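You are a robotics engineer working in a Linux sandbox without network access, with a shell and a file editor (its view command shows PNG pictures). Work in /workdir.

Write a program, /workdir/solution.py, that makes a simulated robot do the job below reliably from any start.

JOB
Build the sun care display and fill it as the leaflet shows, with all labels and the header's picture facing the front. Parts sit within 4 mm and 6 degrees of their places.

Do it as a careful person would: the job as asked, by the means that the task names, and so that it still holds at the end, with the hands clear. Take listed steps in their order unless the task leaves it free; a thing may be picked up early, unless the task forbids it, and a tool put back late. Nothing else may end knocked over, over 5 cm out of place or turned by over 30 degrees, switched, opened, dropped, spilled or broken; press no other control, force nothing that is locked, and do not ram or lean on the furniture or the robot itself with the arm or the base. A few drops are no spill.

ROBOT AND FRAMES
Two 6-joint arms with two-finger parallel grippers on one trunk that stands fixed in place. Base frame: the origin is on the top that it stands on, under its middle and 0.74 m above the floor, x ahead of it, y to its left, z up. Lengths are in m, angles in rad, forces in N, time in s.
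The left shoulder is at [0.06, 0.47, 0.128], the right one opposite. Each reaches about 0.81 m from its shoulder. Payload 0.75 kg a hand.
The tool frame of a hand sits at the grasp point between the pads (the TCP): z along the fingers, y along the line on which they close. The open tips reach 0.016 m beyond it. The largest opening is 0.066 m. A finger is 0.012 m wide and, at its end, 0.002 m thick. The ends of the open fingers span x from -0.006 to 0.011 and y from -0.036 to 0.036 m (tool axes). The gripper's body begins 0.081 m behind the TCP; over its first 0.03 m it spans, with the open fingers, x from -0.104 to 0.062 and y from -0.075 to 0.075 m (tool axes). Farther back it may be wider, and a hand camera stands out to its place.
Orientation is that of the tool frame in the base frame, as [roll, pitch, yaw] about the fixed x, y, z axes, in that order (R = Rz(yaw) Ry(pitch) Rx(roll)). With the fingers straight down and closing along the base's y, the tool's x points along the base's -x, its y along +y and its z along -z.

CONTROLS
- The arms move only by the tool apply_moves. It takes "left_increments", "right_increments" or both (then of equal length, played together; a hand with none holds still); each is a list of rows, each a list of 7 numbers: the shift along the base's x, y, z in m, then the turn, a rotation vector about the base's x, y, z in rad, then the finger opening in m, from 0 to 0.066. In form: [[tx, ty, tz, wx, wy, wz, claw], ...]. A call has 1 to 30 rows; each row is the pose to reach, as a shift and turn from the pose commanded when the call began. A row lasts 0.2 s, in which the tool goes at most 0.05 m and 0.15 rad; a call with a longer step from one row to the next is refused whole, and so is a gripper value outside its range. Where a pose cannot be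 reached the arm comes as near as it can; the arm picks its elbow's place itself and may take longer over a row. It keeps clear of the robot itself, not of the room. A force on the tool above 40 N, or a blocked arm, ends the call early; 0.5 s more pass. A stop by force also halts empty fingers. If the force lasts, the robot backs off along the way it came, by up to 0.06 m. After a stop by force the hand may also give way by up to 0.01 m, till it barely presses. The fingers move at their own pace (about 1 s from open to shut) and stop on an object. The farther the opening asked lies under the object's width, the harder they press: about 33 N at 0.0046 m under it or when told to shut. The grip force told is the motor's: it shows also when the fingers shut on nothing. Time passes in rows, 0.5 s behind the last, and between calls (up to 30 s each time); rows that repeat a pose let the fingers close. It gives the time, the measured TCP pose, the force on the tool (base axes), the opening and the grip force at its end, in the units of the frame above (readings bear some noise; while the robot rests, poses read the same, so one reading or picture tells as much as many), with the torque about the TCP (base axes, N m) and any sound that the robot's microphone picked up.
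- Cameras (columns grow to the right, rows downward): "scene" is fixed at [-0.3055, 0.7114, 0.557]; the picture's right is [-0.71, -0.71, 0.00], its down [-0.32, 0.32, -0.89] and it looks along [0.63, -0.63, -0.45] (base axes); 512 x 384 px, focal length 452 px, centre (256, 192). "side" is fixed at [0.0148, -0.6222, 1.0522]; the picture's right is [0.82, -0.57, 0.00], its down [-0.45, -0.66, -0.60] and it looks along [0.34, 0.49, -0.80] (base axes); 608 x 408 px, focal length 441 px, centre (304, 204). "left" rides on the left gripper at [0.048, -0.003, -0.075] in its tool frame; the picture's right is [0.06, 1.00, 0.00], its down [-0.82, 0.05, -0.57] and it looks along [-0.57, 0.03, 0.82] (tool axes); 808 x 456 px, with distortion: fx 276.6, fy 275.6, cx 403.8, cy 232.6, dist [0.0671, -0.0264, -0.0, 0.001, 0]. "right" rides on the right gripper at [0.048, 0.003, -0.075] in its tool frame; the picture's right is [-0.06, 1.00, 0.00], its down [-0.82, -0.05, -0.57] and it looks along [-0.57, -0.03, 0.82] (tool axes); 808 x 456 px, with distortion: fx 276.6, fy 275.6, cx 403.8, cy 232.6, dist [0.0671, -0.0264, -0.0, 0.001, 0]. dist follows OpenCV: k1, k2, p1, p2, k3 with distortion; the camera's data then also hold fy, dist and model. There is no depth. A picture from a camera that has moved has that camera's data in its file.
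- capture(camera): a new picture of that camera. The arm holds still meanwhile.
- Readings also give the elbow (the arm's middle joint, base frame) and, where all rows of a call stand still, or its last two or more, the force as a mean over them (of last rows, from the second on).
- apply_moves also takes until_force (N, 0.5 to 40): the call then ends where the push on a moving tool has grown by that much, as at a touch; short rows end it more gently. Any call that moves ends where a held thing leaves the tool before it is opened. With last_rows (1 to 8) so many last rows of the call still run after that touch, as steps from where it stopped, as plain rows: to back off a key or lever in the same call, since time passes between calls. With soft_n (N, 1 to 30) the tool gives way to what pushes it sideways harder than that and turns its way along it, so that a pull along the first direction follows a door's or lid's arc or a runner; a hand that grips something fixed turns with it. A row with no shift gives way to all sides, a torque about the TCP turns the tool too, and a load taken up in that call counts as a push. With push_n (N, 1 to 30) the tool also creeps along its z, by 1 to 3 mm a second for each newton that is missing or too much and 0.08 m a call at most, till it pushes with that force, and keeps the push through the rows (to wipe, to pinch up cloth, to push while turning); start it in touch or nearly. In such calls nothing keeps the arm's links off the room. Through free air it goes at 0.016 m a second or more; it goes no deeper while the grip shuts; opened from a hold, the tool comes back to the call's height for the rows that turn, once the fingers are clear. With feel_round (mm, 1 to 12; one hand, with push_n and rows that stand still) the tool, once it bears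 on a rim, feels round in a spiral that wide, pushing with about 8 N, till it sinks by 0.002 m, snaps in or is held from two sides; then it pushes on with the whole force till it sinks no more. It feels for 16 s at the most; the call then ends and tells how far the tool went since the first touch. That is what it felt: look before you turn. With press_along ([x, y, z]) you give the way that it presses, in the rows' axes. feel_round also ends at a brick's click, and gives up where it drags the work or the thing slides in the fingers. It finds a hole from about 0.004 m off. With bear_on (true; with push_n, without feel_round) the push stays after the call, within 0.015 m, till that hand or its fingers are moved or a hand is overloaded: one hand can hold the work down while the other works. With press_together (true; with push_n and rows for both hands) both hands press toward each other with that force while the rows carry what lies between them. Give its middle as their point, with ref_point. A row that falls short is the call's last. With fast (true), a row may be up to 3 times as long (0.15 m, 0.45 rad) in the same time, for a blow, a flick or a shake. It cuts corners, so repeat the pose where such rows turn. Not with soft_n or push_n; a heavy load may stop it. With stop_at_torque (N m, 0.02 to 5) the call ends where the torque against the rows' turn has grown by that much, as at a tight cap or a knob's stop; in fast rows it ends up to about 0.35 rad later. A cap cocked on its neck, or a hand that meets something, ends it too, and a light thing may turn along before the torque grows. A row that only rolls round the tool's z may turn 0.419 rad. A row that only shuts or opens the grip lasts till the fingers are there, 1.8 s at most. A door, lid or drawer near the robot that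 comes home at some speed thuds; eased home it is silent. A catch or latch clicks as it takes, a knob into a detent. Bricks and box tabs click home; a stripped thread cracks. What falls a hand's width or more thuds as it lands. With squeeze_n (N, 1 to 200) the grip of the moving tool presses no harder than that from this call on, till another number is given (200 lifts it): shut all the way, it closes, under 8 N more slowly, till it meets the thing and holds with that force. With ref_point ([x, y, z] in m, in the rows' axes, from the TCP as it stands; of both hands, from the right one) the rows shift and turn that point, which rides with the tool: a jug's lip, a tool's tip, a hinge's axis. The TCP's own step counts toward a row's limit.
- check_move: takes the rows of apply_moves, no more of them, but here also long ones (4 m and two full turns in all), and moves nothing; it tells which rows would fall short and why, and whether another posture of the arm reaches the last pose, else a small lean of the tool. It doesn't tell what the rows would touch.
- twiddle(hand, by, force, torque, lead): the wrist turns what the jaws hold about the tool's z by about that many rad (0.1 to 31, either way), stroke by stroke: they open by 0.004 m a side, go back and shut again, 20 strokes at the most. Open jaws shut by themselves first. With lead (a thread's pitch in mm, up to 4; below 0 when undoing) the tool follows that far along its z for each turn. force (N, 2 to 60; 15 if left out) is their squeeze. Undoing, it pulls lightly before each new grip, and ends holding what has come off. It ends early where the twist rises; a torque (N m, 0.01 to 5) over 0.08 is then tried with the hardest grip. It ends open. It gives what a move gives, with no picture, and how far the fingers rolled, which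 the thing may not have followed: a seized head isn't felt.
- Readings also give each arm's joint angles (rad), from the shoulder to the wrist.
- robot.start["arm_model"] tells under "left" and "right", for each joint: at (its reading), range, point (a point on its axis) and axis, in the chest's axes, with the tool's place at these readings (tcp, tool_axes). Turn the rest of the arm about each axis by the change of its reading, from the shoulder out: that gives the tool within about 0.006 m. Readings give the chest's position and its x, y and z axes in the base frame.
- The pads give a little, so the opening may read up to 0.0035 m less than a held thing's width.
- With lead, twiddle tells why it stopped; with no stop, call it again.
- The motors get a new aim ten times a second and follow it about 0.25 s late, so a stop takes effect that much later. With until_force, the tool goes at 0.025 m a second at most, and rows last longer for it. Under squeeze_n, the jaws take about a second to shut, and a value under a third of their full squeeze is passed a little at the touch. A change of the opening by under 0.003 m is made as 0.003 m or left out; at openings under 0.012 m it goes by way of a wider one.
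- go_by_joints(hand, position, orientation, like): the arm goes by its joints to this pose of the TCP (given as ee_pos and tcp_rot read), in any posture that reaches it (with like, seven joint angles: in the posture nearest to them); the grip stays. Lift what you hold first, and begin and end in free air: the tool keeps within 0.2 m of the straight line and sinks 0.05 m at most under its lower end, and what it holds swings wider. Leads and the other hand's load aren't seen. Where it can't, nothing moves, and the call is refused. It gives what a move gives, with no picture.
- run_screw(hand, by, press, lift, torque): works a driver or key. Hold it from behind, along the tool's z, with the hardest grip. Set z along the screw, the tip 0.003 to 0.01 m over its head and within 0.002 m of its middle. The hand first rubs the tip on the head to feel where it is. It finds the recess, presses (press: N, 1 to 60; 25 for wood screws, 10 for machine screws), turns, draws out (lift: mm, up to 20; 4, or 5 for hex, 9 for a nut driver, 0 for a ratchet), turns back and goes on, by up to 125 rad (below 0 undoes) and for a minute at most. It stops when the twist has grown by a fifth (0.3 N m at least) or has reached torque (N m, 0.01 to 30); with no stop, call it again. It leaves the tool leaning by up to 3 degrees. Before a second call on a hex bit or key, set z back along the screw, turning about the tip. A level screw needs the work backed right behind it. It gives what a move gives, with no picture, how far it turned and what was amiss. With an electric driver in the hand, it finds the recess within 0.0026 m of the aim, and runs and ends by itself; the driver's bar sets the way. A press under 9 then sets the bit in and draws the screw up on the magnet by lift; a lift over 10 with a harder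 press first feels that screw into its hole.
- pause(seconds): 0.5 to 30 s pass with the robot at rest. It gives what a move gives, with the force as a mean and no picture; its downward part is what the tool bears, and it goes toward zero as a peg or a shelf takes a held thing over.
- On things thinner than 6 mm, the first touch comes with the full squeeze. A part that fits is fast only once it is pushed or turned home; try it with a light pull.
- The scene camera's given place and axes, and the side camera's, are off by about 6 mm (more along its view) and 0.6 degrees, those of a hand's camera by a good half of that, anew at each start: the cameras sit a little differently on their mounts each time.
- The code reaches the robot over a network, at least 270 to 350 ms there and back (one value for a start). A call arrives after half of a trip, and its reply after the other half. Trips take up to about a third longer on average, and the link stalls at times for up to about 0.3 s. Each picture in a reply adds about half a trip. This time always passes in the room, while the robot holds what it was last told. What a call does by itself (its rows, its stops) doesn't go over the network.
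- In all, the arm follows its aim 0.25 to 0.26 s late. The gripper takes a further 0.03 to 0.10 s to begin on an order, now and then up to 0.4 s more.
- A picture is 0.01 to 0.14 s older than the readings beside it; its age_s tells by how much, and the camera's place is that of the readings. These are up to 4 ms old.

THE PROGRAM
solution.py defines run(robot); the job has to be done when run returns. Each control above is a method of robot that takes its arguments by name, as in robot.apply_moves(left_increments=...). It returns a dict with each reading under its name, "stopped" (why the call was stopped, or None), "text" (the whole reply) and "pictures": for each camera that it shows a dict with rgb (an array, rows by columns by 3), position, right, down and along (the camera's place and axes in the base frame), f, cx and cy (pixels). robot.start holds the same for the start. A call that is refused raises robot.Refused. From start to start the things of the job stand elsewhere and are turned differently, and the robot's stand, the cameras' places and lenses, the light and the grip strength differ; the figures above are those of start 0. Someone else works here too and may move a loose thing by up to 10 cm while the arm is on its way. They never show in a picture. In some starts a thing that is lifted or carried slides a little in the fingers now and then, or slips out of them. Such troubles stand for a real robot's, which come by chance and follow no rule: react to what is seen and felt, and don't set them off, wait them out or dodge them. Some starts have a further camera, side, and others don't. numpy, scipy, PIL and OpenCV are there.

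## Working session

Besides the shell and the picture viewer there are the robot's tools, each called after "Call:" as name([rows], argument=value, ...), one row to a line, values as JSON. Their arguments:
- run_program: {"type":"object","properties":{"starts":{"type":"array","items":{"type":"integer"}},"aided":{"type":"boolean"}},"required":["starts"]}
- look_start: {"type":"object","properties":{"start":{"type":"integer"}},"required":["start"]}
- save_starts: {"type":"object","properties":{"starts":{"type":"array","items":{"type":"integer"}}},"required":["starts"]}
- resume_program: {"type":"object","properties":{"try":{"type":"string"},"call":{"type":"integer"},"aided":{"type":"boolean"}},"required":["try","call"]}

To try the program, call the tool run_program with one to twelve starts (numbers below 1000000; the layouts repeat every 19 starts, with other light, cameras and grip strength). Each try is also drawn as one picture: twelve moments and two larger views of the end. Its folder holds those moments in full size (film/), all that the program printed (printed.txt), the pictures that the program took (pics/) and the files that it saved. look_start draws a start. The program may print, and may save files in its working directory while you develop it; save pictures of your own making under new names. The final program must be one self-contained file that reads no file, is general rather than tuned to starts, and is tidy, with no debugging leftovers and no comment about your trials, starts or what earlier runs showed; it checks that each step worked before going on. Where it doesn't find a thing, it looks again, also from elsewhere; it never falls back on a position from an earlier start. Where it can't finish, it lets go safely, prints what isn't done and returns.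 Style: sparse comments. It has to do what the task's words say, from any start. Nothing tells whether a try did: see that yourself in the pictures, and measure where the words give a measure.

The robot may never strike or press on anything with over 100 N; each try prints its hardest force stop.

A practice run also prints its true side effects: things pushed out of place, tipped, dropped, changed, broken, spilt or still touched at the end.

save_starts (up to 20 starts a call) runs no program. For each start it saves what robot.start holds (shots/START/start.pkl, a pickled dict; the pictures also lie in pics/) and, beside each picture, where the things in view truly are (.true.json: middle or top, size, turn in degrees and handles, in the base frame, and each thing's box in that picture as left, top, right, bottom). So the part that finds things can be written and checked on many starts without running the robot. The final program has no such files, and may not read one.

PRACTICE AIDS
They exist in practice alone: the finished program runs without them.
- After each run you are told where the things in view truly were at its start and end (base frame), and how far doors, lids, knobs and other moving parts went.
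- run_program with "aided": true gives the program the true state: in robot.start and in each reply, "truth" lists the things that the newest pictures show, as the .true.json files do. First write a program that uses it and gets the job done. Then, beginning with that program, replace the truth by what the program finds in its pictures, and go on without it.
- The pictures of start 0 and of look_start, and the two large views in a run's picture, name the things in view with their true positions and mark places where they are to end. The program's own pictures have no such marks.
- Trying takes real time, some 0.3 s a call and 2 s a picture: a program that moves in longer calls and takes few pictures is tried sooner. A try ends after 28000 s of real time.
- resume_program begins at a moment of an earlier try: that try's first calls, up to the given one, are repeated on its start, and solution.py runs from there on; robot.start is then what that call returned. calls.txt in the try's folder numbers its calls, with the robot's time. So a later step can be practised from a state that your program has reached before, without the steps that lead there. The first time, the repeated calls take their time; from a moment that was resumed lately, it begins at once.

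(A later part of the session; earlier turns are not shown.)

```bash
cd /workdir && ls && wc -l src/*.py dev/*.py && cat build.sh
```

```text
build.sh
dev
pics
runs
shots
solution.py
src
start0
tmp
   114 src/a_base.py
   117 src/b_shape.py
   214 src/c_see.py
   158 src/d_parts.py
   115 src/e_belief.py
   212 src/f_arm.py
   121 src/g_room.py
   325 src/h_eyes.py
   339 src/i_job.py
    67 dev/collect.py
    52 dev/dry.py
    19 dev/fake.py
    59 dev/fit0.py
    31 dev/g0.py
    33 dev/kin.py
    20 dev/off.py
    30 dev/probe.py
    55 dev/shapefit.py
     5 dev/shapes0.py
    29 dev/x0.py
  2115 total
#!/bin/sh
cd /workdir; cat src/*.py "$@" > solution.py
```

```bash
cd /workdir && cat src/a_base.py src/b_shape.py src/c_see.py
```

```text
"""Builds the sun care display and fills it, steering both arms by their hand cameras."""
import base64
import zlib

import cv2
import numpy as np
from scipy.spatial import ConvexHull
from scipy.spatial.transform import Rotation

UP = np.array([0.0, 0.0, 1.0])
DEG = np.pi / 180
MM = 0.001


class Trouble(Exception):
    """A step did not work out."""


# ---------------------------------------------------------------- poses

def rx(a):
    c, s = np.cos(a), np.sin(a)
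    return np.array([[1, 0, 0], [0, c, -s], [0, s, c]])


def ry(a):
    c, s = np.cos(a), np.sin(a)
    return np.array([[c, 0, s], [0, 1, 0], [-s, 0, c]])


def rz(a):
    c, s = np.cos(a), np.sin(a)
    return np.array([[c, -s, 0], [s, c, 0], [0, 0, 1]])


def turn(vector):
    return cv2.Rodrigues(np.array(vector, float))[0]


def turn_of(R):
    return Rotation.from_matrix(R[:3, :3]).as_rotvec()


def pose(p=(0, 0, 0), R=None):
    T = np.eye(4)
    T[:3, 3] = p
    if R is not None:
        T[:3, :3] = R
    return T


def inv(T):
    return pose(-T[:3, 3] @ T[:3, :3], T[:3, :3].T)


def apply(T, points):
    return np.asarray(points) @ T[:3, :3].T + T[:3, 3]


def nudge(x):
    """The pose of a small shift x[:3] and turn x[3:]."""
    return pose(x[:3], turn(x[3:]))


def offset(A, B):
    """The x for which A @ nudge(x) is B."""
    D = inv(A) @ B
    return np.r_[D[:3, 3], turn_of(D)]


def shifted(T, by):
    return pose(T[:3, 3] + by, T[:3, :3])


def between(A, B, share):
    return A @ nudge(offset(A, B) * share)


def adjoint(T):
    """Carries a nudge of the frame T over to the frame in which T is given."""
    R, p = T[:3, :3], T[:3, 3]
    return np.block([[R, np.cross(p, R.T).T], [np.zeros((3, 3)), R]])


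def spread(shift, angle):
    """A covariance of nudges from deviations in mm and degrees."""
    return np.diag(np.r_[np.broadcast_to(shift, 3) * MM, np.broadcast_to(angle, 3) * DEG] ** 2)


def unit(v):
    return v / np.maximum(np.linalg.norm(v, axis=-1, keepdims=True), 1e-12)


def wrap(a):
    return (a + np.pi) % (2 * np.pi) - np.pi


def yaw_of(T):
    return np.arctan2(T[1, 0] - T[0, 1], T[0, 0] + T[1, 1])


def lean_of(T):
    return np.arccos(np.clip(T[2, 2], -1, 1))


def upright(T, z=None):
    return pose([T[0, 3], T[1, 3], T[2, 3] if z is None else z], rz(yaw_of(T)))


def pointing(heading, lean=0.0, flip=False):
    """Tool axes with the fingers leaning from straight down toward a heading."""
    return rz(heading) @ ry(np.pi - lean) @ rz(np.pi * flip)


# ---------------------------------------------------------------- shapes

class Solid:
    """A convex body."""

    def __init__(self, corners):
        self.corners = np.array(corners, float)
        self.planes = np.unique(np.round(ConvexHull(self.corners).equations, 6), axis=0)
        self.middle = (self.corners.min(0) + self.corners.max(0)) / 2
        self.radius = np.linalg.norm(self.corners - self.middle, axis=1).max()

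    def distance(self, points):
        return (points @ self.planes[:, :3].T + self.planes[:, 3]).max(-1)

    def hides(self, eye, points, grow=0.0):
        at_eye = self.planes[:, :3] @ eye + self.planes[:, 3] - grow
        slope = (points - eye) @ self.planes[:, :3].T
        slope[np.abs(slope) < 1e-12] = 1e-12
        t = -at_eye / slope
        enter = np.where(slope < 0, t, 0).max(1)
        leave = np.where(slope > 0, t, 1).min(1)
        return np.maximum(enter, 0) < np.minimum(leave, 1)


def lattice(xs, ys, zs):
    return np.array([[x, y, z] for x in xs for y in ys for z in zs], float)


def thinned(points, cell):
    return points[np.unique(np.round(points / cell), axis=0, return_index=True)[1]]


def rectangle(x0, x1, y0, y1, z):
    return np.array([[x0, y0, z], [x1, y0, z], [x1, y1, z], [x0, y1, z]], float)


def mirrored(half):
    return half + [(-x, z) for x, z in half[::-1]]


def ellipse(a, b, z, x=0.0, y=0.0, n=40):
    t = np.arange(n) * 2 * np.pi / n
    return np.c_[x + a * np.cos(t), y + b * np.sin(t), np.full(n, z)]


class Shape:
    """Points on a thing's edges with the two faces that meet there, and the bodies that fill it.

    Lengths are given in mm. The origin is under the middle, and -y is the front.
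    """

    def __init__(self, step=3.0):
        self.step, self.rows, self.solids = step, [], []

    def edge(self, a, b, face, other, marked, dark=(0, 0, 0)):
        n = max(1, round(np.linalg.norm(b - a) / self.step))
        for share in (np.arange(n) + 0.5) / n:
            self.rows.append(np.r_[(a + (b - a) * share) * MM, unit(b - a), face, other, dark, marked])

    def skin(self, rings, marked=None):
        """The surface through rings that run counterclockwise about the way from the first to the last."""
        rings = np.array(rings, float)
        ahead = np.roll(rings, -1, axis=1)
        faces = unit(np.cross(ahead[1:] - rings[:-1], rings[1:] - ahead[:-1]))
        way = np.broadcast_to(unit(rings[-1].mean(0) - rings[0].mean(0)), faces[:1].shape)
        stack = np.concatenate([-way, faces, way])
        for i, j in np.ndindex(rings.shape[:2]):
            sharp = stack[i, j] @ stack[i + 1, j] < 0.85
            self.edge(rings[i, j], ahead[i, j], stack[i, j], stack[i + 1, j], sharp if marked is None else i in marked)
            if i + 1 < len(rings):
                self.edge(rings[i, j], rings[i + 1, j], faces[i, j], faces[i, j - 1], faces[i, j] @ faces[i, j - 1] < 0.85)
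        return self

    def fill(self, *rings):
        self.solids.append(Solid(np.vstack([r[::1 + len(r) // 21] for r in rings]) * MM))
        return self

    def box(self, x, y, z0, z1):
        rings = [rectangle(-x / 2, x / 2, -y / 2, y / 2, z) for z in (z0, z1)]
        return self.skin(rings).fill(*rings)

    def lathe(self, sections, marked=()):
        """A body of convex sections, each a list of (half width, half depth, height)."""
        self.skin([ellipse(*ring) for i, section in enumerate(sections) for ring in section[i > 0:]], marked)
        for section in sections:
            self.fill(*(ellipse(*ring) for ring in section))
        return self

    def plate(self, outline, y0, y1):
        """A flat piece whose outline (x, z) runs counterclockwise as seen from the front."""
        return self.skin([[(x, y, z) for x, z in outline] for y in (y1, y0)])

    def hole(self, ring):
        for a, b in zip(ring, np.roll(ring, -1, axis=0)):
            self.edge(a, b, UP, UP, True, np.cross(UP, unit(b - a)))
        return self

    def done(self):
        rows = np.array(self.rows)
        self.points, self.along, self.face, self.other, self.dark = np.split(rows[:, :15], 5, axis=1)
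        self.marked = rows[:, 15] > 0
        self.corners = np.vstack([s.corners for s in self.solids] or [self.points])
        self.low, self.high = self.corners.min(0), self.corners.max(0)
        self.middle = (self.low + self.high) / 2
        return self

    def distance(self, points):
        return np.min([solid.distance(points) for solid in self.solids], axis=0)

    def outline(self, eye):
        """Which points lie on an edge that shows toward an eye, and which of them on the silhouette."""
        sight = unit(eye - self.points)
        a, b = (self.face * sight).sum(1), (self.other * sight).sum(1)
        rim = (a > 0) != (b > 0)
        return rim | (self.marked & (np.minimum(a, b) > 0.1)), rim


# ---------------------------------------------------------------- pictures

MOUNT = {hand: pose([0.048, -0.003 * side, -0.075], rz((90 - 3.4 * side) * DEG) @ rx(-35.1 * DEG))
         for hand, side in (("left", 1), ("right", -1))}

# hue, its tolerance, least and most saturation
COLOURS = {"yellow": (44, 7, 0.5, 1), "orange": (20, 10, 0.48, 1), "blue": (215, 11, 0.38, 1), "green": (121, 28, 0.22, 1),
           "teal": (192, 11, 0.4, 1), "sky": (196, 14, 0.2, 1), "lilac": (266, 22, 0.15, 1), "pink": (337, 16, 0.28, 0.68),
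           "cream": (43, 11, 0.15, 0.48), "wood": (30, 8, 0.3, 0.68), "gold": (35, 15, 0.62, 1),
           "magenta": (335, 16, 0.7, 1), "pale": (0, 180, 0, 0.27), "strong": (0, 180, 0.36, 1)}


class View:
    """A hand camera's picture. Poses given to its methods are in the camera's frame."""

    def __init__(self, picture, lens=np.zeros(3)):
        self.rgb = np.ascontiguousarray(picture["rgb"][..., :3])
        self.image = cv2.GaussianBlur(self.rgb.astype(np.float32), (0, 0), 0.6)
        self.light = cv2.GaussianBlur((self.rgb / np.float32(255)) ** np.float32(2.1) * 255, (0, 0), 0.6)
        self.focal = np.array([picture["f"], picture.get("fy", picture["f"])]) * (1 + lens[0])
        self.centre = np.array([picture["cx"], picture["cy"]]) + lens[1:3]
        self.bend = np.array(picture.get("dist", np.zeros(5)), float)
        self.size = np.array(self.rgb.shape[1::-1])
        self.free = np.ones(self.rgb.shape[:2], np.uint8)
        self.ridges, self.hsv, self.paints = None, None, {}

    def paint(self, colour):
        """Where the picture has a colour, with the table taken as white."""
        if self.hsv is None:
            pixels = self.image[::4, ::4][self.free[::4, ::4] > 0]
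            pale = pixels[pixels.min(1) > 0.7 * pixels.max(1)]
            white = np.median(pale[pale.sum(1) >= np.percentile(pale.sum(1), 50)], axis=0) if len(pale) else 200
            self.hsv = cv2.cvtColor(self.image / np.float32(white), cv2.COLOR_RGB2HSV)
        if colour not in self.paints:
            hue, width, least, most = COLOURS[colour]
            h, s, v = np.moveaxis(self.hsv, 2, 0)
            self.paints[colour] = (np.abs((h - hue + 180) % 360 - 180) <= width) & (s >= least) & (s <= most) & (v > 0.2)
        return self.paints[colour]

    def coloured(self, colour, points):
        """Which points show at all, and which of them in a colour."""
        pixels = self.project(points) + 0.5
        x, y = (np.clip(pixels[..., k], 0, self.size[k] - 1) for k in (0, 1))
        shown = (x == pixels[..., 0]) & (y == pixels[..., 1]) & (points[..., 2] > 0.03)
        spot = y.astype(int), x.astype(int)
        shown &= self.free[spot] > 0
        return shown, shown & self.paint(colour)[spot]

    def project(self, points):
        n = points[..., :2] / np.maximum(points[..., 2:], 1e-3)
        x, y = n[..., 0], n[..., 1]
        r = np.minimum(x * x + y * y, 3.2)
        k1, k2, p1, p2 = self.bend[:4]
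        g = 1 + k1 * r + k2 * r * r
        bent = np.stack([x * g + 2 * p1 * x * y + p2 * (r + 2 * x * x), y * g + p1 * (r + 2 * y * y) + 2 * p2 * x * y], -1)
        return bent * self.focal + self.centre

    def sample(self, pixels, image=None):
        grid = pixels.reshape(-1, pixels.shape[-2], 2).astype(np.float32)
        out = cv2.remap(self.image if image is None else image, grid, None, cv2.INTER_LINEAR, borderMode=cv2.BORDER_REPLICATE)
        return out.reshape(pixels.shape[:-1] + out.shape[2:])

    def sees(self, points, blockers=(), grow=0.0):
        """Which points lie in the picture, hidden neither by the fingers nor by blockers (pose, solids)."""
        pixels = self.project(points)
        ok = (points[:, 2] > 0.02) & (pixels > 3).all(1) & (pixels < self.size - 4).all(1)
        spot = pixels[ok].astype(int)
        ok[ok] = self.free[spot[:, 1], spot[:, 0]] > 0
        for X, solids in blockers:
            back = inv(X)
            for solid in solids:
                middle = apply(X, solid.middle)
                near = np.flatnonzero(ok)
                near = near[np.linalg.norm(np.cross(unit(points[near]), middle), axis=1) < solid.radius + abs(grow)]
                if len(near):
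                    ok[near] = ~solid.hides(back[:3, 3], apply(back, points[near]), grow)
        return ok

    def trace(self, shape, X, blockers=()):
        """The shape's visible edge points: index, pixel, normal, sign of the change in brightness along it."""
        index = np.flatnonzero(shape.outline(inv(X)[:3, 3])[0])
        points = apply(X, shape.points[index])
        ok = self.sees(points, [(X, shape.solids)], -0.5 * MM)
        ok[ok] = self.sees(points[ok], blockers, 0.8 * MM)
        index, points = index[ok], points[ok]
        pixels = self.project(points)
        run = self.project(points + 1e-4 * shape.along[index] @ X[:3, :3].T) - pixels
        ok = np.linalg.norm(run, axis=1) > 0.25e-4 * self.focal[0] / points[:, 2]
        normals = unit(run[:, ::-1] * [-1, 1])
        inward = self.project(points + 1e-4 * shape.dark[index] @ X[:3, :3].T) - pixels
        sign = -np.sign(np.round((inward * normals).sum(1), 9))
        return index[ok], pixels[ok], normals[ok], sign[ok]

    def edges(self, pixels, normals, sign, reach):
        """For each point, how far along its normal the likeliest edge lies, and how strong that is."""
        steps = np.arange(-np.ceil(reach) - 1.5, np.ceil(reach) + 1.6, 0.5)
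        grid = pixels[:, None] + steps[:, None] * normals[:, None]
        side = normals[:, None, ::-1] * [-1, 1]
        colours = sum(self.sample(grid + k * side, self.light) for k in (-1, 0, 1)) / 3
        change = colours[:, 2:] - colours[:, :-2]
        strength = np.linalg.norm(change, axis=2) * 40 / (colours.mean((1, 2))[:, None] + 12) ** 0.9
        strength[change.sum(2) * sign[:, None] < 0] = 0
        a, b, c = strength[:, :-2], strength[:, 1:-1], strength[:, 2:]
        where = steps[2:-2]
        score = np.where((b >= a) & (b > c), np.minimum(b, 25) * np.exp(-(where / reach) ** 2), 0)
        score *= self.sample(grid[:, 2:-2], self.free)
        pick = np.arange(len(pixels)), score.argmax(1)
        a, b, c = a[pick], b[pick], c[pick]
        return where[pick[1]] + 0.25 * np.clip((a - c) / np.minimum(a - 2 * b + c, -1e-6), -1, 1), b * (score[pick] > 0)

    def slopes(self, points, X, normals):
        """How each point moves along its normal with a nudge of X."""
        c = apply(X, points)
        n = normals * self.focal / c[:, 2:]
        pull = np.c_[n, -(n * c[:, :2]).sum(1) / c[:, 2]] @ X[:3, :3]
        return np.c_[pull, np.cross(points, pull)]

    def refine(self, shape, X, expected, doubt, blockers=(), reaches=(5, 4, 3, 2, 1.5, 1.5)):
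        """Pulls the shape onto the picture's edges, starting at X."""
        prior = np.linalg.inv(doubt)
        for reach in reaches:
            index, pixels, normals, sign = self.trace(shape, X, blockers)
            if len(index) < 12:
                return None
            gap, strength = self.edges(pixels, normals, sign, reach)
            J, away = self.slopes(shape.points[index], X, normals), offset(X, expected)
            trust = np.clip((strength - 2.5) / 8, 0, 1) * min(1.0, 40 / len(index)) / 0.5 ** 2
            x = np.zeros(6)
            for _ in range(4):
                w = trust / (1 + ((gap - J @ x) / (0.35 * reach)) ** 2) ** 2
                x = np.linalg.solve(J.T @ (J * w[:, None]) + prior, J.T @ (w * gap) + prior @ away)
            X = X @ nudge(x)
        left = gap - J @ x
        J = np.c_[J, ((pixels - self.centre) * normals).sum(1), normals]
        hit = (strength > 3.5) & (np.abs(left) < 0.9)
        return Fit(X, J.T @ (J * w[:, None]), J.T @ (w * left), hit, (x - away) @ prior @ (x - away))

    def ridge_maps(self):
        """Edge strength by direction, at half size and widened a little."""
        if self.ridges is None:
            gx, gy = (cv2.Sobel(self.image, cv2.CV_32F, *d, scale=1 / 8) for d in ((1, 0), (0, 1)))
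            gain = 100 / (self.image.mean(2) + 60) * self.free
            xx, xy, yy = (cv2.blur((a * b).sum(2), (3, 3)) for a, b in ((gx, gx), (gx, gy), (gy, gy)))
            maps = []
            for a in np.arange(8) * np.pi / 8:
                across = np.maximum(np.cos(a) ** 2 * xx + np.sin(2 * a) * xy + np.sin(a) ** 2 * yy, 0)
                ridge = np.clip((np.sqrt(across) - 1.5 * np.sqrt(np.maximum(xx + yy - across, 0))) * gain / 8, 0, 1)
                maps.append(cv2.GaussianBlur(cv2.dilate(ridge, np.ones((3, 3))), (0, 0), 1.5)[::2, ::2])
            self.ridges = np.pad(maps, ((0, 0), (1, 1), (1, 1)))
        return self.ridges

    def find(self, shape, expected, doubt, blockers=()):
        """The best fit of the shape within the doubt about its expected pose."""
        index, pixels, normals, _ = self.trace(shape, expected, blockers)
        if len(index) < 12:
            return None
        index, pixels, normals = (v[::1 + len(index) // 160] for v in (index, pixels, normals))
        points = shape.points[index]
        J = self.slopes(points, expected, normals)
        root = np.linalg.cholesky(doubt)
        sizes, ways = np.linalg.eigh((J @ root).T @ (J @ root) / len(J))
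        starts = [expected]
        if sizes.sum() > 1.5 ** 2:
            maps = self.ridge_maps()
            facing = np.round(np.arctan2(normals[:, 1], normals[:, 0]) * 8 / np.pi).astype(int) % 8
            flow = np.stack([self.slopes(points, expected, np.eye(2)[k] + 0 * normals) @ root for k in (0, 1)], 1)
            rng = np.random.default_rng(0)
            tries = rng.normal(size=(int(np.clip(40 * np.prod(np.maximum(np.sqrt(sizes) / 2, 1)), 300, 20000)), 6))
            for shrink in (0.3, 0.12, 0):
                spot = np.round((pixels + np.einsum("nij,kj->kni", flow, tries)) / 2).astype(int) + 1
                spot = np.clip(spot, 0, np.array(maps.shape[:0:-1]) - 1)
                score = maps[facing, spot[..., 1], spot[..., 0]].mean(1) - 0.004 * (tries ** 2).sum(1)
                tries = tries[np.argsort(-score)]
                best = []
                for t in tries[:400]:
                    if len(best) < 12 and all(((t - b) @ ways) ** 2 @ sizes > 3 ** 2 for b in best):
                        best.append(t)
                tries = np.vstack([best, np.repeat(best, 120, 0) + rng.normal(size=(120 * len(best), 6)) * shrink])
            starts += [expected @ nudge(root @ t) for t in best[:4]]
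        fits = [self.refine(shape, X, expected, doubt, blockers) for X in starts]
        return max((f for f in fits if f), key=lambda f: f.merit, default=None)


class Fit:
    """A shape's pose in a camera's frame, with what the picture tells about that pose and the lens."""

    def __init__(self, X, info, pull, hit, surprise):
        self.X, self.info, self.pull, self.surprise = X, info, pull, surprise
        self.count, self.share = int(hit.sum()), float(hit.mean())
        self.merit = self.count / (len(hit) + 20) - 0.002 * surprise


def finger_edges(gap):
    shape = Shape(1.5)
    for s in (-1, 1):
        near, outer, far, root, knee = (np.array([x, s * (gap / 2 / MM + y), z]) for x, y, z in (
            (8.6, 0, 15.8), (8.6, 2.1, 15.8), (-0.9, 0, 15.8), (-19.6, 5.2, -34.7), (17, 19, -24.7)))
        shape.edge(near, far, UP, -UP, True, (0, s, 0))
        shape.edge(far, root, UP, -UP, True, (0, s, 0))
        shape.edge(outer, knee, UP, -UP, True, (-1, 0, 0))
    shape.done().outline = lambda eye: (shape.marked, shape.marked)
    return shape


def mask_fingers(view, mount, gap):
    for s in (-1, 1):
        for piece in ([(8.6, 0, 15.8), (8.6, 2.1, 15.8), (-0.9, 0, 15.8), (-32, 8.6, -68), (20, 25, -40), (0, 40, -62)],
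                      [(21.5, 12, -36), (21.5, 40, -36), (21.5, 70, -36), (0, 70, -66), (-20, 12, -66)]):
            corners = (np.array(piece) + [0, gap / 2 / MM, 0]) * [1, s, 1] * MM
            hull = cv2.convexHull(np.round(view.project(apply(inv(mount), corners))).astype(np.int32))
            cv2.fillConvexPoly(view.free, hull, 0)
            cv2.polylines(view.free, [hull], True, 0, 7)
```

```bash
cd /workdir && cat src/d_parts.py src/e_belief.py
```

```text
# ---------------------------------------------------------------- parts

X_AXIS, Y_AXIS = np.eye(3)[:2]
PAD = np.array([0.003, 0.0, 0.007])
LYING = [rx(a * DEG) for a in (90, -90)]


class Grip:
    """A tool pose in a thing's frame, with the pads on a spot (mm) and leaning from upright about their line."""

    def __init__(self, spot, across, width, lean, flip, cost):
        z, y = turn(across * lean * DEG) @ -UP, across * flip
        R = np.c_[np.cross(y, z), y, z]
        self.G, self.width = pose(np.array(spot) * MM - R @ PAD, R), width * MM
        self.cost = cost + (lean / 60) ** 2 + 0.3 * (lean * flip > 0)


def grips(spot, across, width, leans, cost=0.0):
    return [Grip(spot, across, width, lean, flip, cost) for lean in leans for flip in (1, -1)]


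def fan(most, step):
    return np.arange(-most, most + 1, step)


def round_grips(z, width, cost=0.0):
    return [g for a in range(0, 180, 15) for g in grips((0, 0, z), rz(a * DEG) @ X_AXIS, width, fan(72, 12), cost)]


class Kind:
    """What is known of a kind of thing.

    paint: points (mm) by colour. turns: in how many turns it looks right, 0 for any.
    patch: points on the front, and a colour that they have there but not on the back.
    """

    def __init__(self, name, shape, paint=None, grips=(), turns=1, lying=(), patch=None, ink=None, squeeze=16, foot=0):
        self.name, self.shape, self.turns = name, shape.done(), turns
        self.grips = np.array([g.G for g in grips]).reshape(-1, 4, 4)
        self.widths, self.costs = np.array([g.width for g in grips]), np.array([g.cost for g in grips])
        self.patch, self.squeeze = patch, squeeze
        self.ink = ink and np.array([list(line) for line in ink], float)
        self.round = turns == 0 or ink is not None
        self.paint = {colour: points * MM for colour, points in (paint or {}).items()}
        self.rests = [pose(UP * foot * MM)] + [pose(UP * -(shape.corners @ R[2]).min(), R) for R in lying]
        self.hull = thinned(np.vstack([shape.corners, shape.points]), 0.016)
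        size = shape.high - shape.low
        rim = 0.025 * (size > 0.15 * size.max())
        cloud = np.random.default_rng(1).uniform(shape.low - rim, shape.high + rim, (3000, 3))
        self.halo = cloud[(np.abs(shape.distance(cloud) - 0.016) < 0.007) & (cloud[:, 2] > 0)][:40]


def plinth_kind():
    shape = Shape(4).box(300, 170, 2, 26)
    shape.step = 2.5
    for x, r in ((0, 18), (62, 18), (-62, 18), (122, 13), (-122, 13)):
        shape.hole(ellipse(r, r, 26, x, -44))
    for x in (-118, 118):
        shape.hole(rectangle(x - 3.5, x + 3.5, 7.5, 48.5, 26))
    shape.hole(rectangle(-111, 111, 67.5, 72.5, 26))
    return Kind("plinth", shape, {"teal": lattice(np.linspace(-140, 140, 7), (-76, -15, 20, 58, 79), [26])})


def support_kind():
    shape = Shape(2).plate(mirrored([(18, 0), (20, 2), (20, 14), (28, 14), (28, 54), (14, 54), (14, 69), (12, 71)]), -2.9, 2.9)
    for half, z0, z1 in ((20, 1, 14), (28, 14, 54), (14, 54, 70)):
        shape.fill(*(rectangle(-half, half, -2.9, 2.9, z) for z in (z0, z1)))
    held = grips((0, 0, 42), X_AXIS, 56, fan(60, 6), 0.3) + grips((0, 0, 46), Y_AXIS, 6, fan(30, 10))
    return Kind("support", shape, grips=held, turns=2, squeeze=25)


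def shelf_kind():
    shape = Shape(4).box(269.6, 55.6, 0, 14)
    shape.step = 2.5
    for s in (-1, 1):
        shape.hole(ellipse(18, 18, 14, s * 72)).hole(rectangle(s * 118 - 4, s * 118 + 4, -15, 15, 14))
    shape.hole(rectangle(-31, 31, -13, 13, 14))
    held = [g for x in (0, -30, 30, -60, 60) for g in grips((x, 0, 11), Y_AXIS, 56, fan(42, 7), abs(x) / 40)]
    held += [g for x in (-42.5, 42.5) for g in grips((x, 0, 15), X_AXIS, 23, fan(28, 7), 3)]
    return Kind("shelf", shape, {"cream": lattice((-129, -102, -43, 43, 102, 129), (-21, 0, 21), [14])}, held, 2, squeeze=28)


def header_kind():
    shape = Shape(4).plate(mirrored([(109.8, 0), (109.8, 205), (13, 205), (13, 191)]), -2, 2)
    for x0, x1, z0, z1 in ((-110, 110, 0, 191), (-110, -13, 191, 205), (13, 110, 191, 205)):
        shape.fill(*(rectangle(x0, x1, -2, 2, z) for z in (z0, z1)))
    held = grips((0, 0, 178), Y_AXIS, 4, fan(30, 10))
    for s in (-1, 1):
        held += [g for x in (28, 60, 92) for g in grips((s * x, 0, 190), Y_AXIS, 4, fan(70, 7), x / 50)]
    paint = {"sky": lattice(np.linspace(-98, 98, 6), [-2], (45, 62, 80, 155, 196))}
    return Kind("header", shape, paint, held, squeeze=33, foot=6)


def topper_kind():
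    arc = [(29.8 * np.cos(a), 23 + 29.8 * np.sin(a)) for a in np.linspace(0, np.pi, 25)]
    outline, shape = [(29.8, 0)] + arc + [(-29.8, 0)], Shape(2)
    for y0, y1 in ((-6, -2.65), (2.65, 6)):
        shape.plate(outline, y0, y1)
    shape.fill(*(np.array([(x, y, z) for x, z in outline]) for y in (-6, 6)))
    paint = {"gold": np.vstack([lattice((-20, 0, 20), [0], (18, 34)), [[0, 0, 46]]])}
    return Kind("topper", shape, paint, grips((0, 0, 39), Y_AXIS, 12, fan(63, 7)), squeeze=25)


def tube_kind(colour):
    rings = [(16, 16, 0), (16, 16, 18), (16.2, 16.1, 19), (16.6, 15.7, 32), (17.9, 14.6, 46), (19.6, 12.1, 62),
             (21.8, 8.4, 80), (23.8, 4.2, 95), (25.1, 1, 105.7), (25.1, 1, 112.2)]
    shape = Shape().lathe([rings[:5], rings[4:7], rings[6:]], (2, 8))
    paint = {colour: np.vstack([lattice((-9, 9), [0], (28, 60)), lattice((-15, 0, 15), [0], (74, 86, 98))])}
    held = grips((0, 0, 98), X_AXIS, 48, fan(60, 10), 0.3) + grips((0, 0, 106), Y_AXIS, 4, fan(50, 10))
    patch = "pale", lattice((-11, -8, 8, 11), [-12], (38, 43, 48, 53, 58))
    return Kind(colour + " tube", shape, paint, held, lying=LYING, patch=patch)


def bottle_kind(name, paint, ink):
    body, cap = [(15.4, 0), (16.9, 2), (16.9, 62.3), (12, 70.3)], [(12, 70.3), (11.9, 87.3), (10.9, 88.3)]
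    shape = Shape().lathe([[(r, r, z) for r, z in section] for section in (body, cap)], [3])
    return Kind(name, shape, paint, round_grips(80, 24), lying=LYING[:1], ink=ink)


def carton_kind():
    held = grips((0, 0, 68), Y_AXIS, 24, fan(60, 10)) + grips((0, 0, 68), X_AXIS, 60, fan(60, 10), 1.5)
    paint = {"lilac": lattice((-22, 0, 22), (-5, 5), (30, 52, 75))}
    patch = "strong", lattice((-15, -9, -3, 3, 9, 15), [-12], (15, 18))
    return Kind("carton", Shape().box(59.7, 23.8, 0, 82.2), paint, held, lying=LYING, patch=patch, squeeze=14)


def balm_kind():
    shape = Shape().lathe([[(r, r, z) for r, z in ((11.2, 0), (11.7, 1), (11.7, 40), (11.9, 42), (11.9, 69.3), (10.9, 70.3))]])
    paint = {"pink": lattice((-4, 4), (-4, 4), (8, 38, 52, 64))}
    return Kind("lip balm", shape, paint, round_grips(59, 24), turns=0, lying=LYING[:1])


def leaflet_kind():
    def sheet(xs, heights, y=0.0):
        return lattice(xs, [y], heights) @ rx(-30 * DEG).T + 7 * UP

    rings = [sheet((-210, 210), (0, 297), y)[[0, 2, 3, 1]] for y in (2, 0)]
    shape = Shape(6).skin(rings).fill(rings[1], rectangle(-210, 210, 0, 190, 0))
    teal = [sheet(np.linspace(48, 156, 5), (16, 39)), sheet((-185, -165, -145, -50, 50), [206]), sheet((-120, -85), [19])]
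    pale = [sheet((-180, -30, 20, 185), (25, 65)), sheet((-105, 0, 105), (140, 230))]
    return Kind("leaflet", shape, {"teal": np.vstack(teal), "pale": np.vstack(pale)})


ALOE = ("00001233322003775223433344322244444321000", "00025676776413554346754456644577665432100",
        "00000000011111122112233333223686310000000", "00000002468655798646787655544576311000000")
AFTER_SUN = ("00001221001478753355310012222221000123321", "00035677533577521477522489755676424896310",
             "00000000000000000000000000000011100000000", "00000135555443577533479854589754579853100")
PLINTH, SUPPORT, SHELF, HEADER, TOPPER = plinth_kind(), support_kind(), shelf_kind(), header_kind(), topper_kind()
CARTON, BALM, LEAFLET = carton_kind(), balm_kind(), leaflet_kind()
TUBES = [tube_kind(colour) for colour in ("yellow", "orange", "blue")]
GREEN = bottle_kind("green bottle", {"green": lattice((-7, 7), (-7, 7), (10, 26, 42, 58))}, ALOE)
WHITE = bottle_kind("white bottle", {"teal": lattice((-5, 5), (-5, 5), (76, 85)),
                                     "pale": lattice((-7, 7), [0], (10, 24))}, AFTER_SUN)
HOLDER = Kind("part holder", Shape(4).box(244, 80, 0, 22), {"wood": lattice(np.linspace(-112, 112, 7), (-33, 33), [20])}, turns=2)
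STAND = Kind("board holder", Shape(4).box(244, 90, 0, 22), turns=2)
BALL = Kind("ball", Shape(8).box(176, 110, 0, 110), {"magenta": lattice((-45, 0, 45), (-20, 20), (40, 75))}, turns=2)


# ---------------------------------------------------------------- what is where

class Belief:
    """A Kalman filter over a tree of frames."""

    def __init__(self):
        self.frames, self.P = [], np.zeros((0, 0))

    def relate(self, base, frame):
        """A frame's pose as seen from another, and how it hangs on the state."""
        T = frame.T
        if base is None:
            return T, adjoint(inv(T)) @ frame.slopes()
        return inv(base.T) @ T, adjoint(inv(T)) @ (frame.slopes() - base.slopes())

    def doubt(self, base, frame):
        H = self.relate(base, frame)[1]
        return H @ self.P @ H.T

    def update(self, H, info, pull, floor=0.0):
        gain = self.P @ H.T @ np.linalg.inv(np.eye(len(H)) + info @ (H @ self.P @ H.T + floor))
        x = gain @ pull
        self.P -= gain @ info @ H @ self.P
        self.P = (self.P + self.P.T) / 2
        for frame in self.frames:
            frame.correct(x[frame.slot])

    def see(self, arm, frame, fit):
        seen, H = self.relate(arm.camera, frame)
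        H = np.vstack([H, np.eye(len(self.P))[arm.lens.slot][:3]])
        self.update(H, fit.info, fit.pull - fit.info[:, :6] @ offset(fit.X, seen), np.pad(spread(0.1, 0.06), (0, 3)))

    def assume(self, base, frame, X, doubt):
        """Takes in that a frame has the pose X as seen from another."""
        seen, H = self.relate(base, frame)
        info = np.linalg.inv(doubt)
        self.update(H, info, info @ offset(seen, X))


class Frame:
    """A pose relative to a parent frame, or to the robot's base if there is none."""

    def __init__(self, belief, parent=None, local=np.eye(4), doubt=spread(0.01, 0.01)):
        self.belief, self.slot = belief, slice(len(belief.P), len(belief.P) + 6)
        belief.frames.append(self)
        belief.P = np.pad(belief.P, (0, 6))
        self.put(parent, local, doubt)

    @property
    def T(self):
        return self.local if self.parent is None else self.parent.T @ self.local

    def own_slopes(self):
        return adjoint(self.T)

    def slopes(self):
        J, frame = np.zeros((6, len(self.belief.P))), self
        while frame is not None:
            J[:, frame.slot], frame = frame.own_slopes(), frame.parent
        return J

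    def correct(self, x):
        self.local = self.local @ nudge(x)

    def put(self, parent, local, doubt):
        """Starts afresh, forgetting what was known of the pose."""
        self.parent, self.local = parent, local
        P = self.belief.P
        P[self.slot], P[:, self.slot] = 0, 0
        P[self.slot, self.slot] = doubt

    def loosen(self, doubt):
        self.belief.P[self.slot, self.slot] += doubt

    def hang_on(self, parent):
        self.local, H = self.belief.relate(parent, self)
        F = np.eye(len(self.belief.P))
        F[self.slot] = H
        self.belief.P, self.parent = F @ self.belief.P @ F.T, parent


class Errors(Frame):
    """Six small unknown numbers."""

    def __init__(self, belief, deviations, parent=None):
        self.x, self.prior = np.zeros(6), np.diag(np.square(deviations))
        super().__init__(belief, parent, None, self.prior)

    def correct(self, x):
        self.x = self.x + x

    def fade(self, keep):
        self.x = self.x * keep
        self.belief.P[self.slot] *= keep
        self.belief.P[:, self.slot] *= keep
        self.loosen((1 - keep ** 2) * self.prior)


class JointErrors(Errors):
    """How far an arm's joints are from their readings. Its pose is the tool's."""

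    def __init__(self, belief, arm, parent, degrees):
        self.arm = arm
        super().__init__(belief, np.array(degrees) * DEG, parent)

    @property
    def T(self):
        return self.arm.tool

    def own_slopes(self):
        T = frames(self.arm.q + np.vstack([np.zeros(6), np.eye(6) * 1e-5]), self.arm.shoulder)[0]
        D = T[1:] @ inv(T[0]) / 1e-5
        return np.array([D[:, 0, 3], D[:, 1, 3], D[:, 2, 3], D[:, 2, 1], D[:, 0, 2], D[:, 1, 0]])
```

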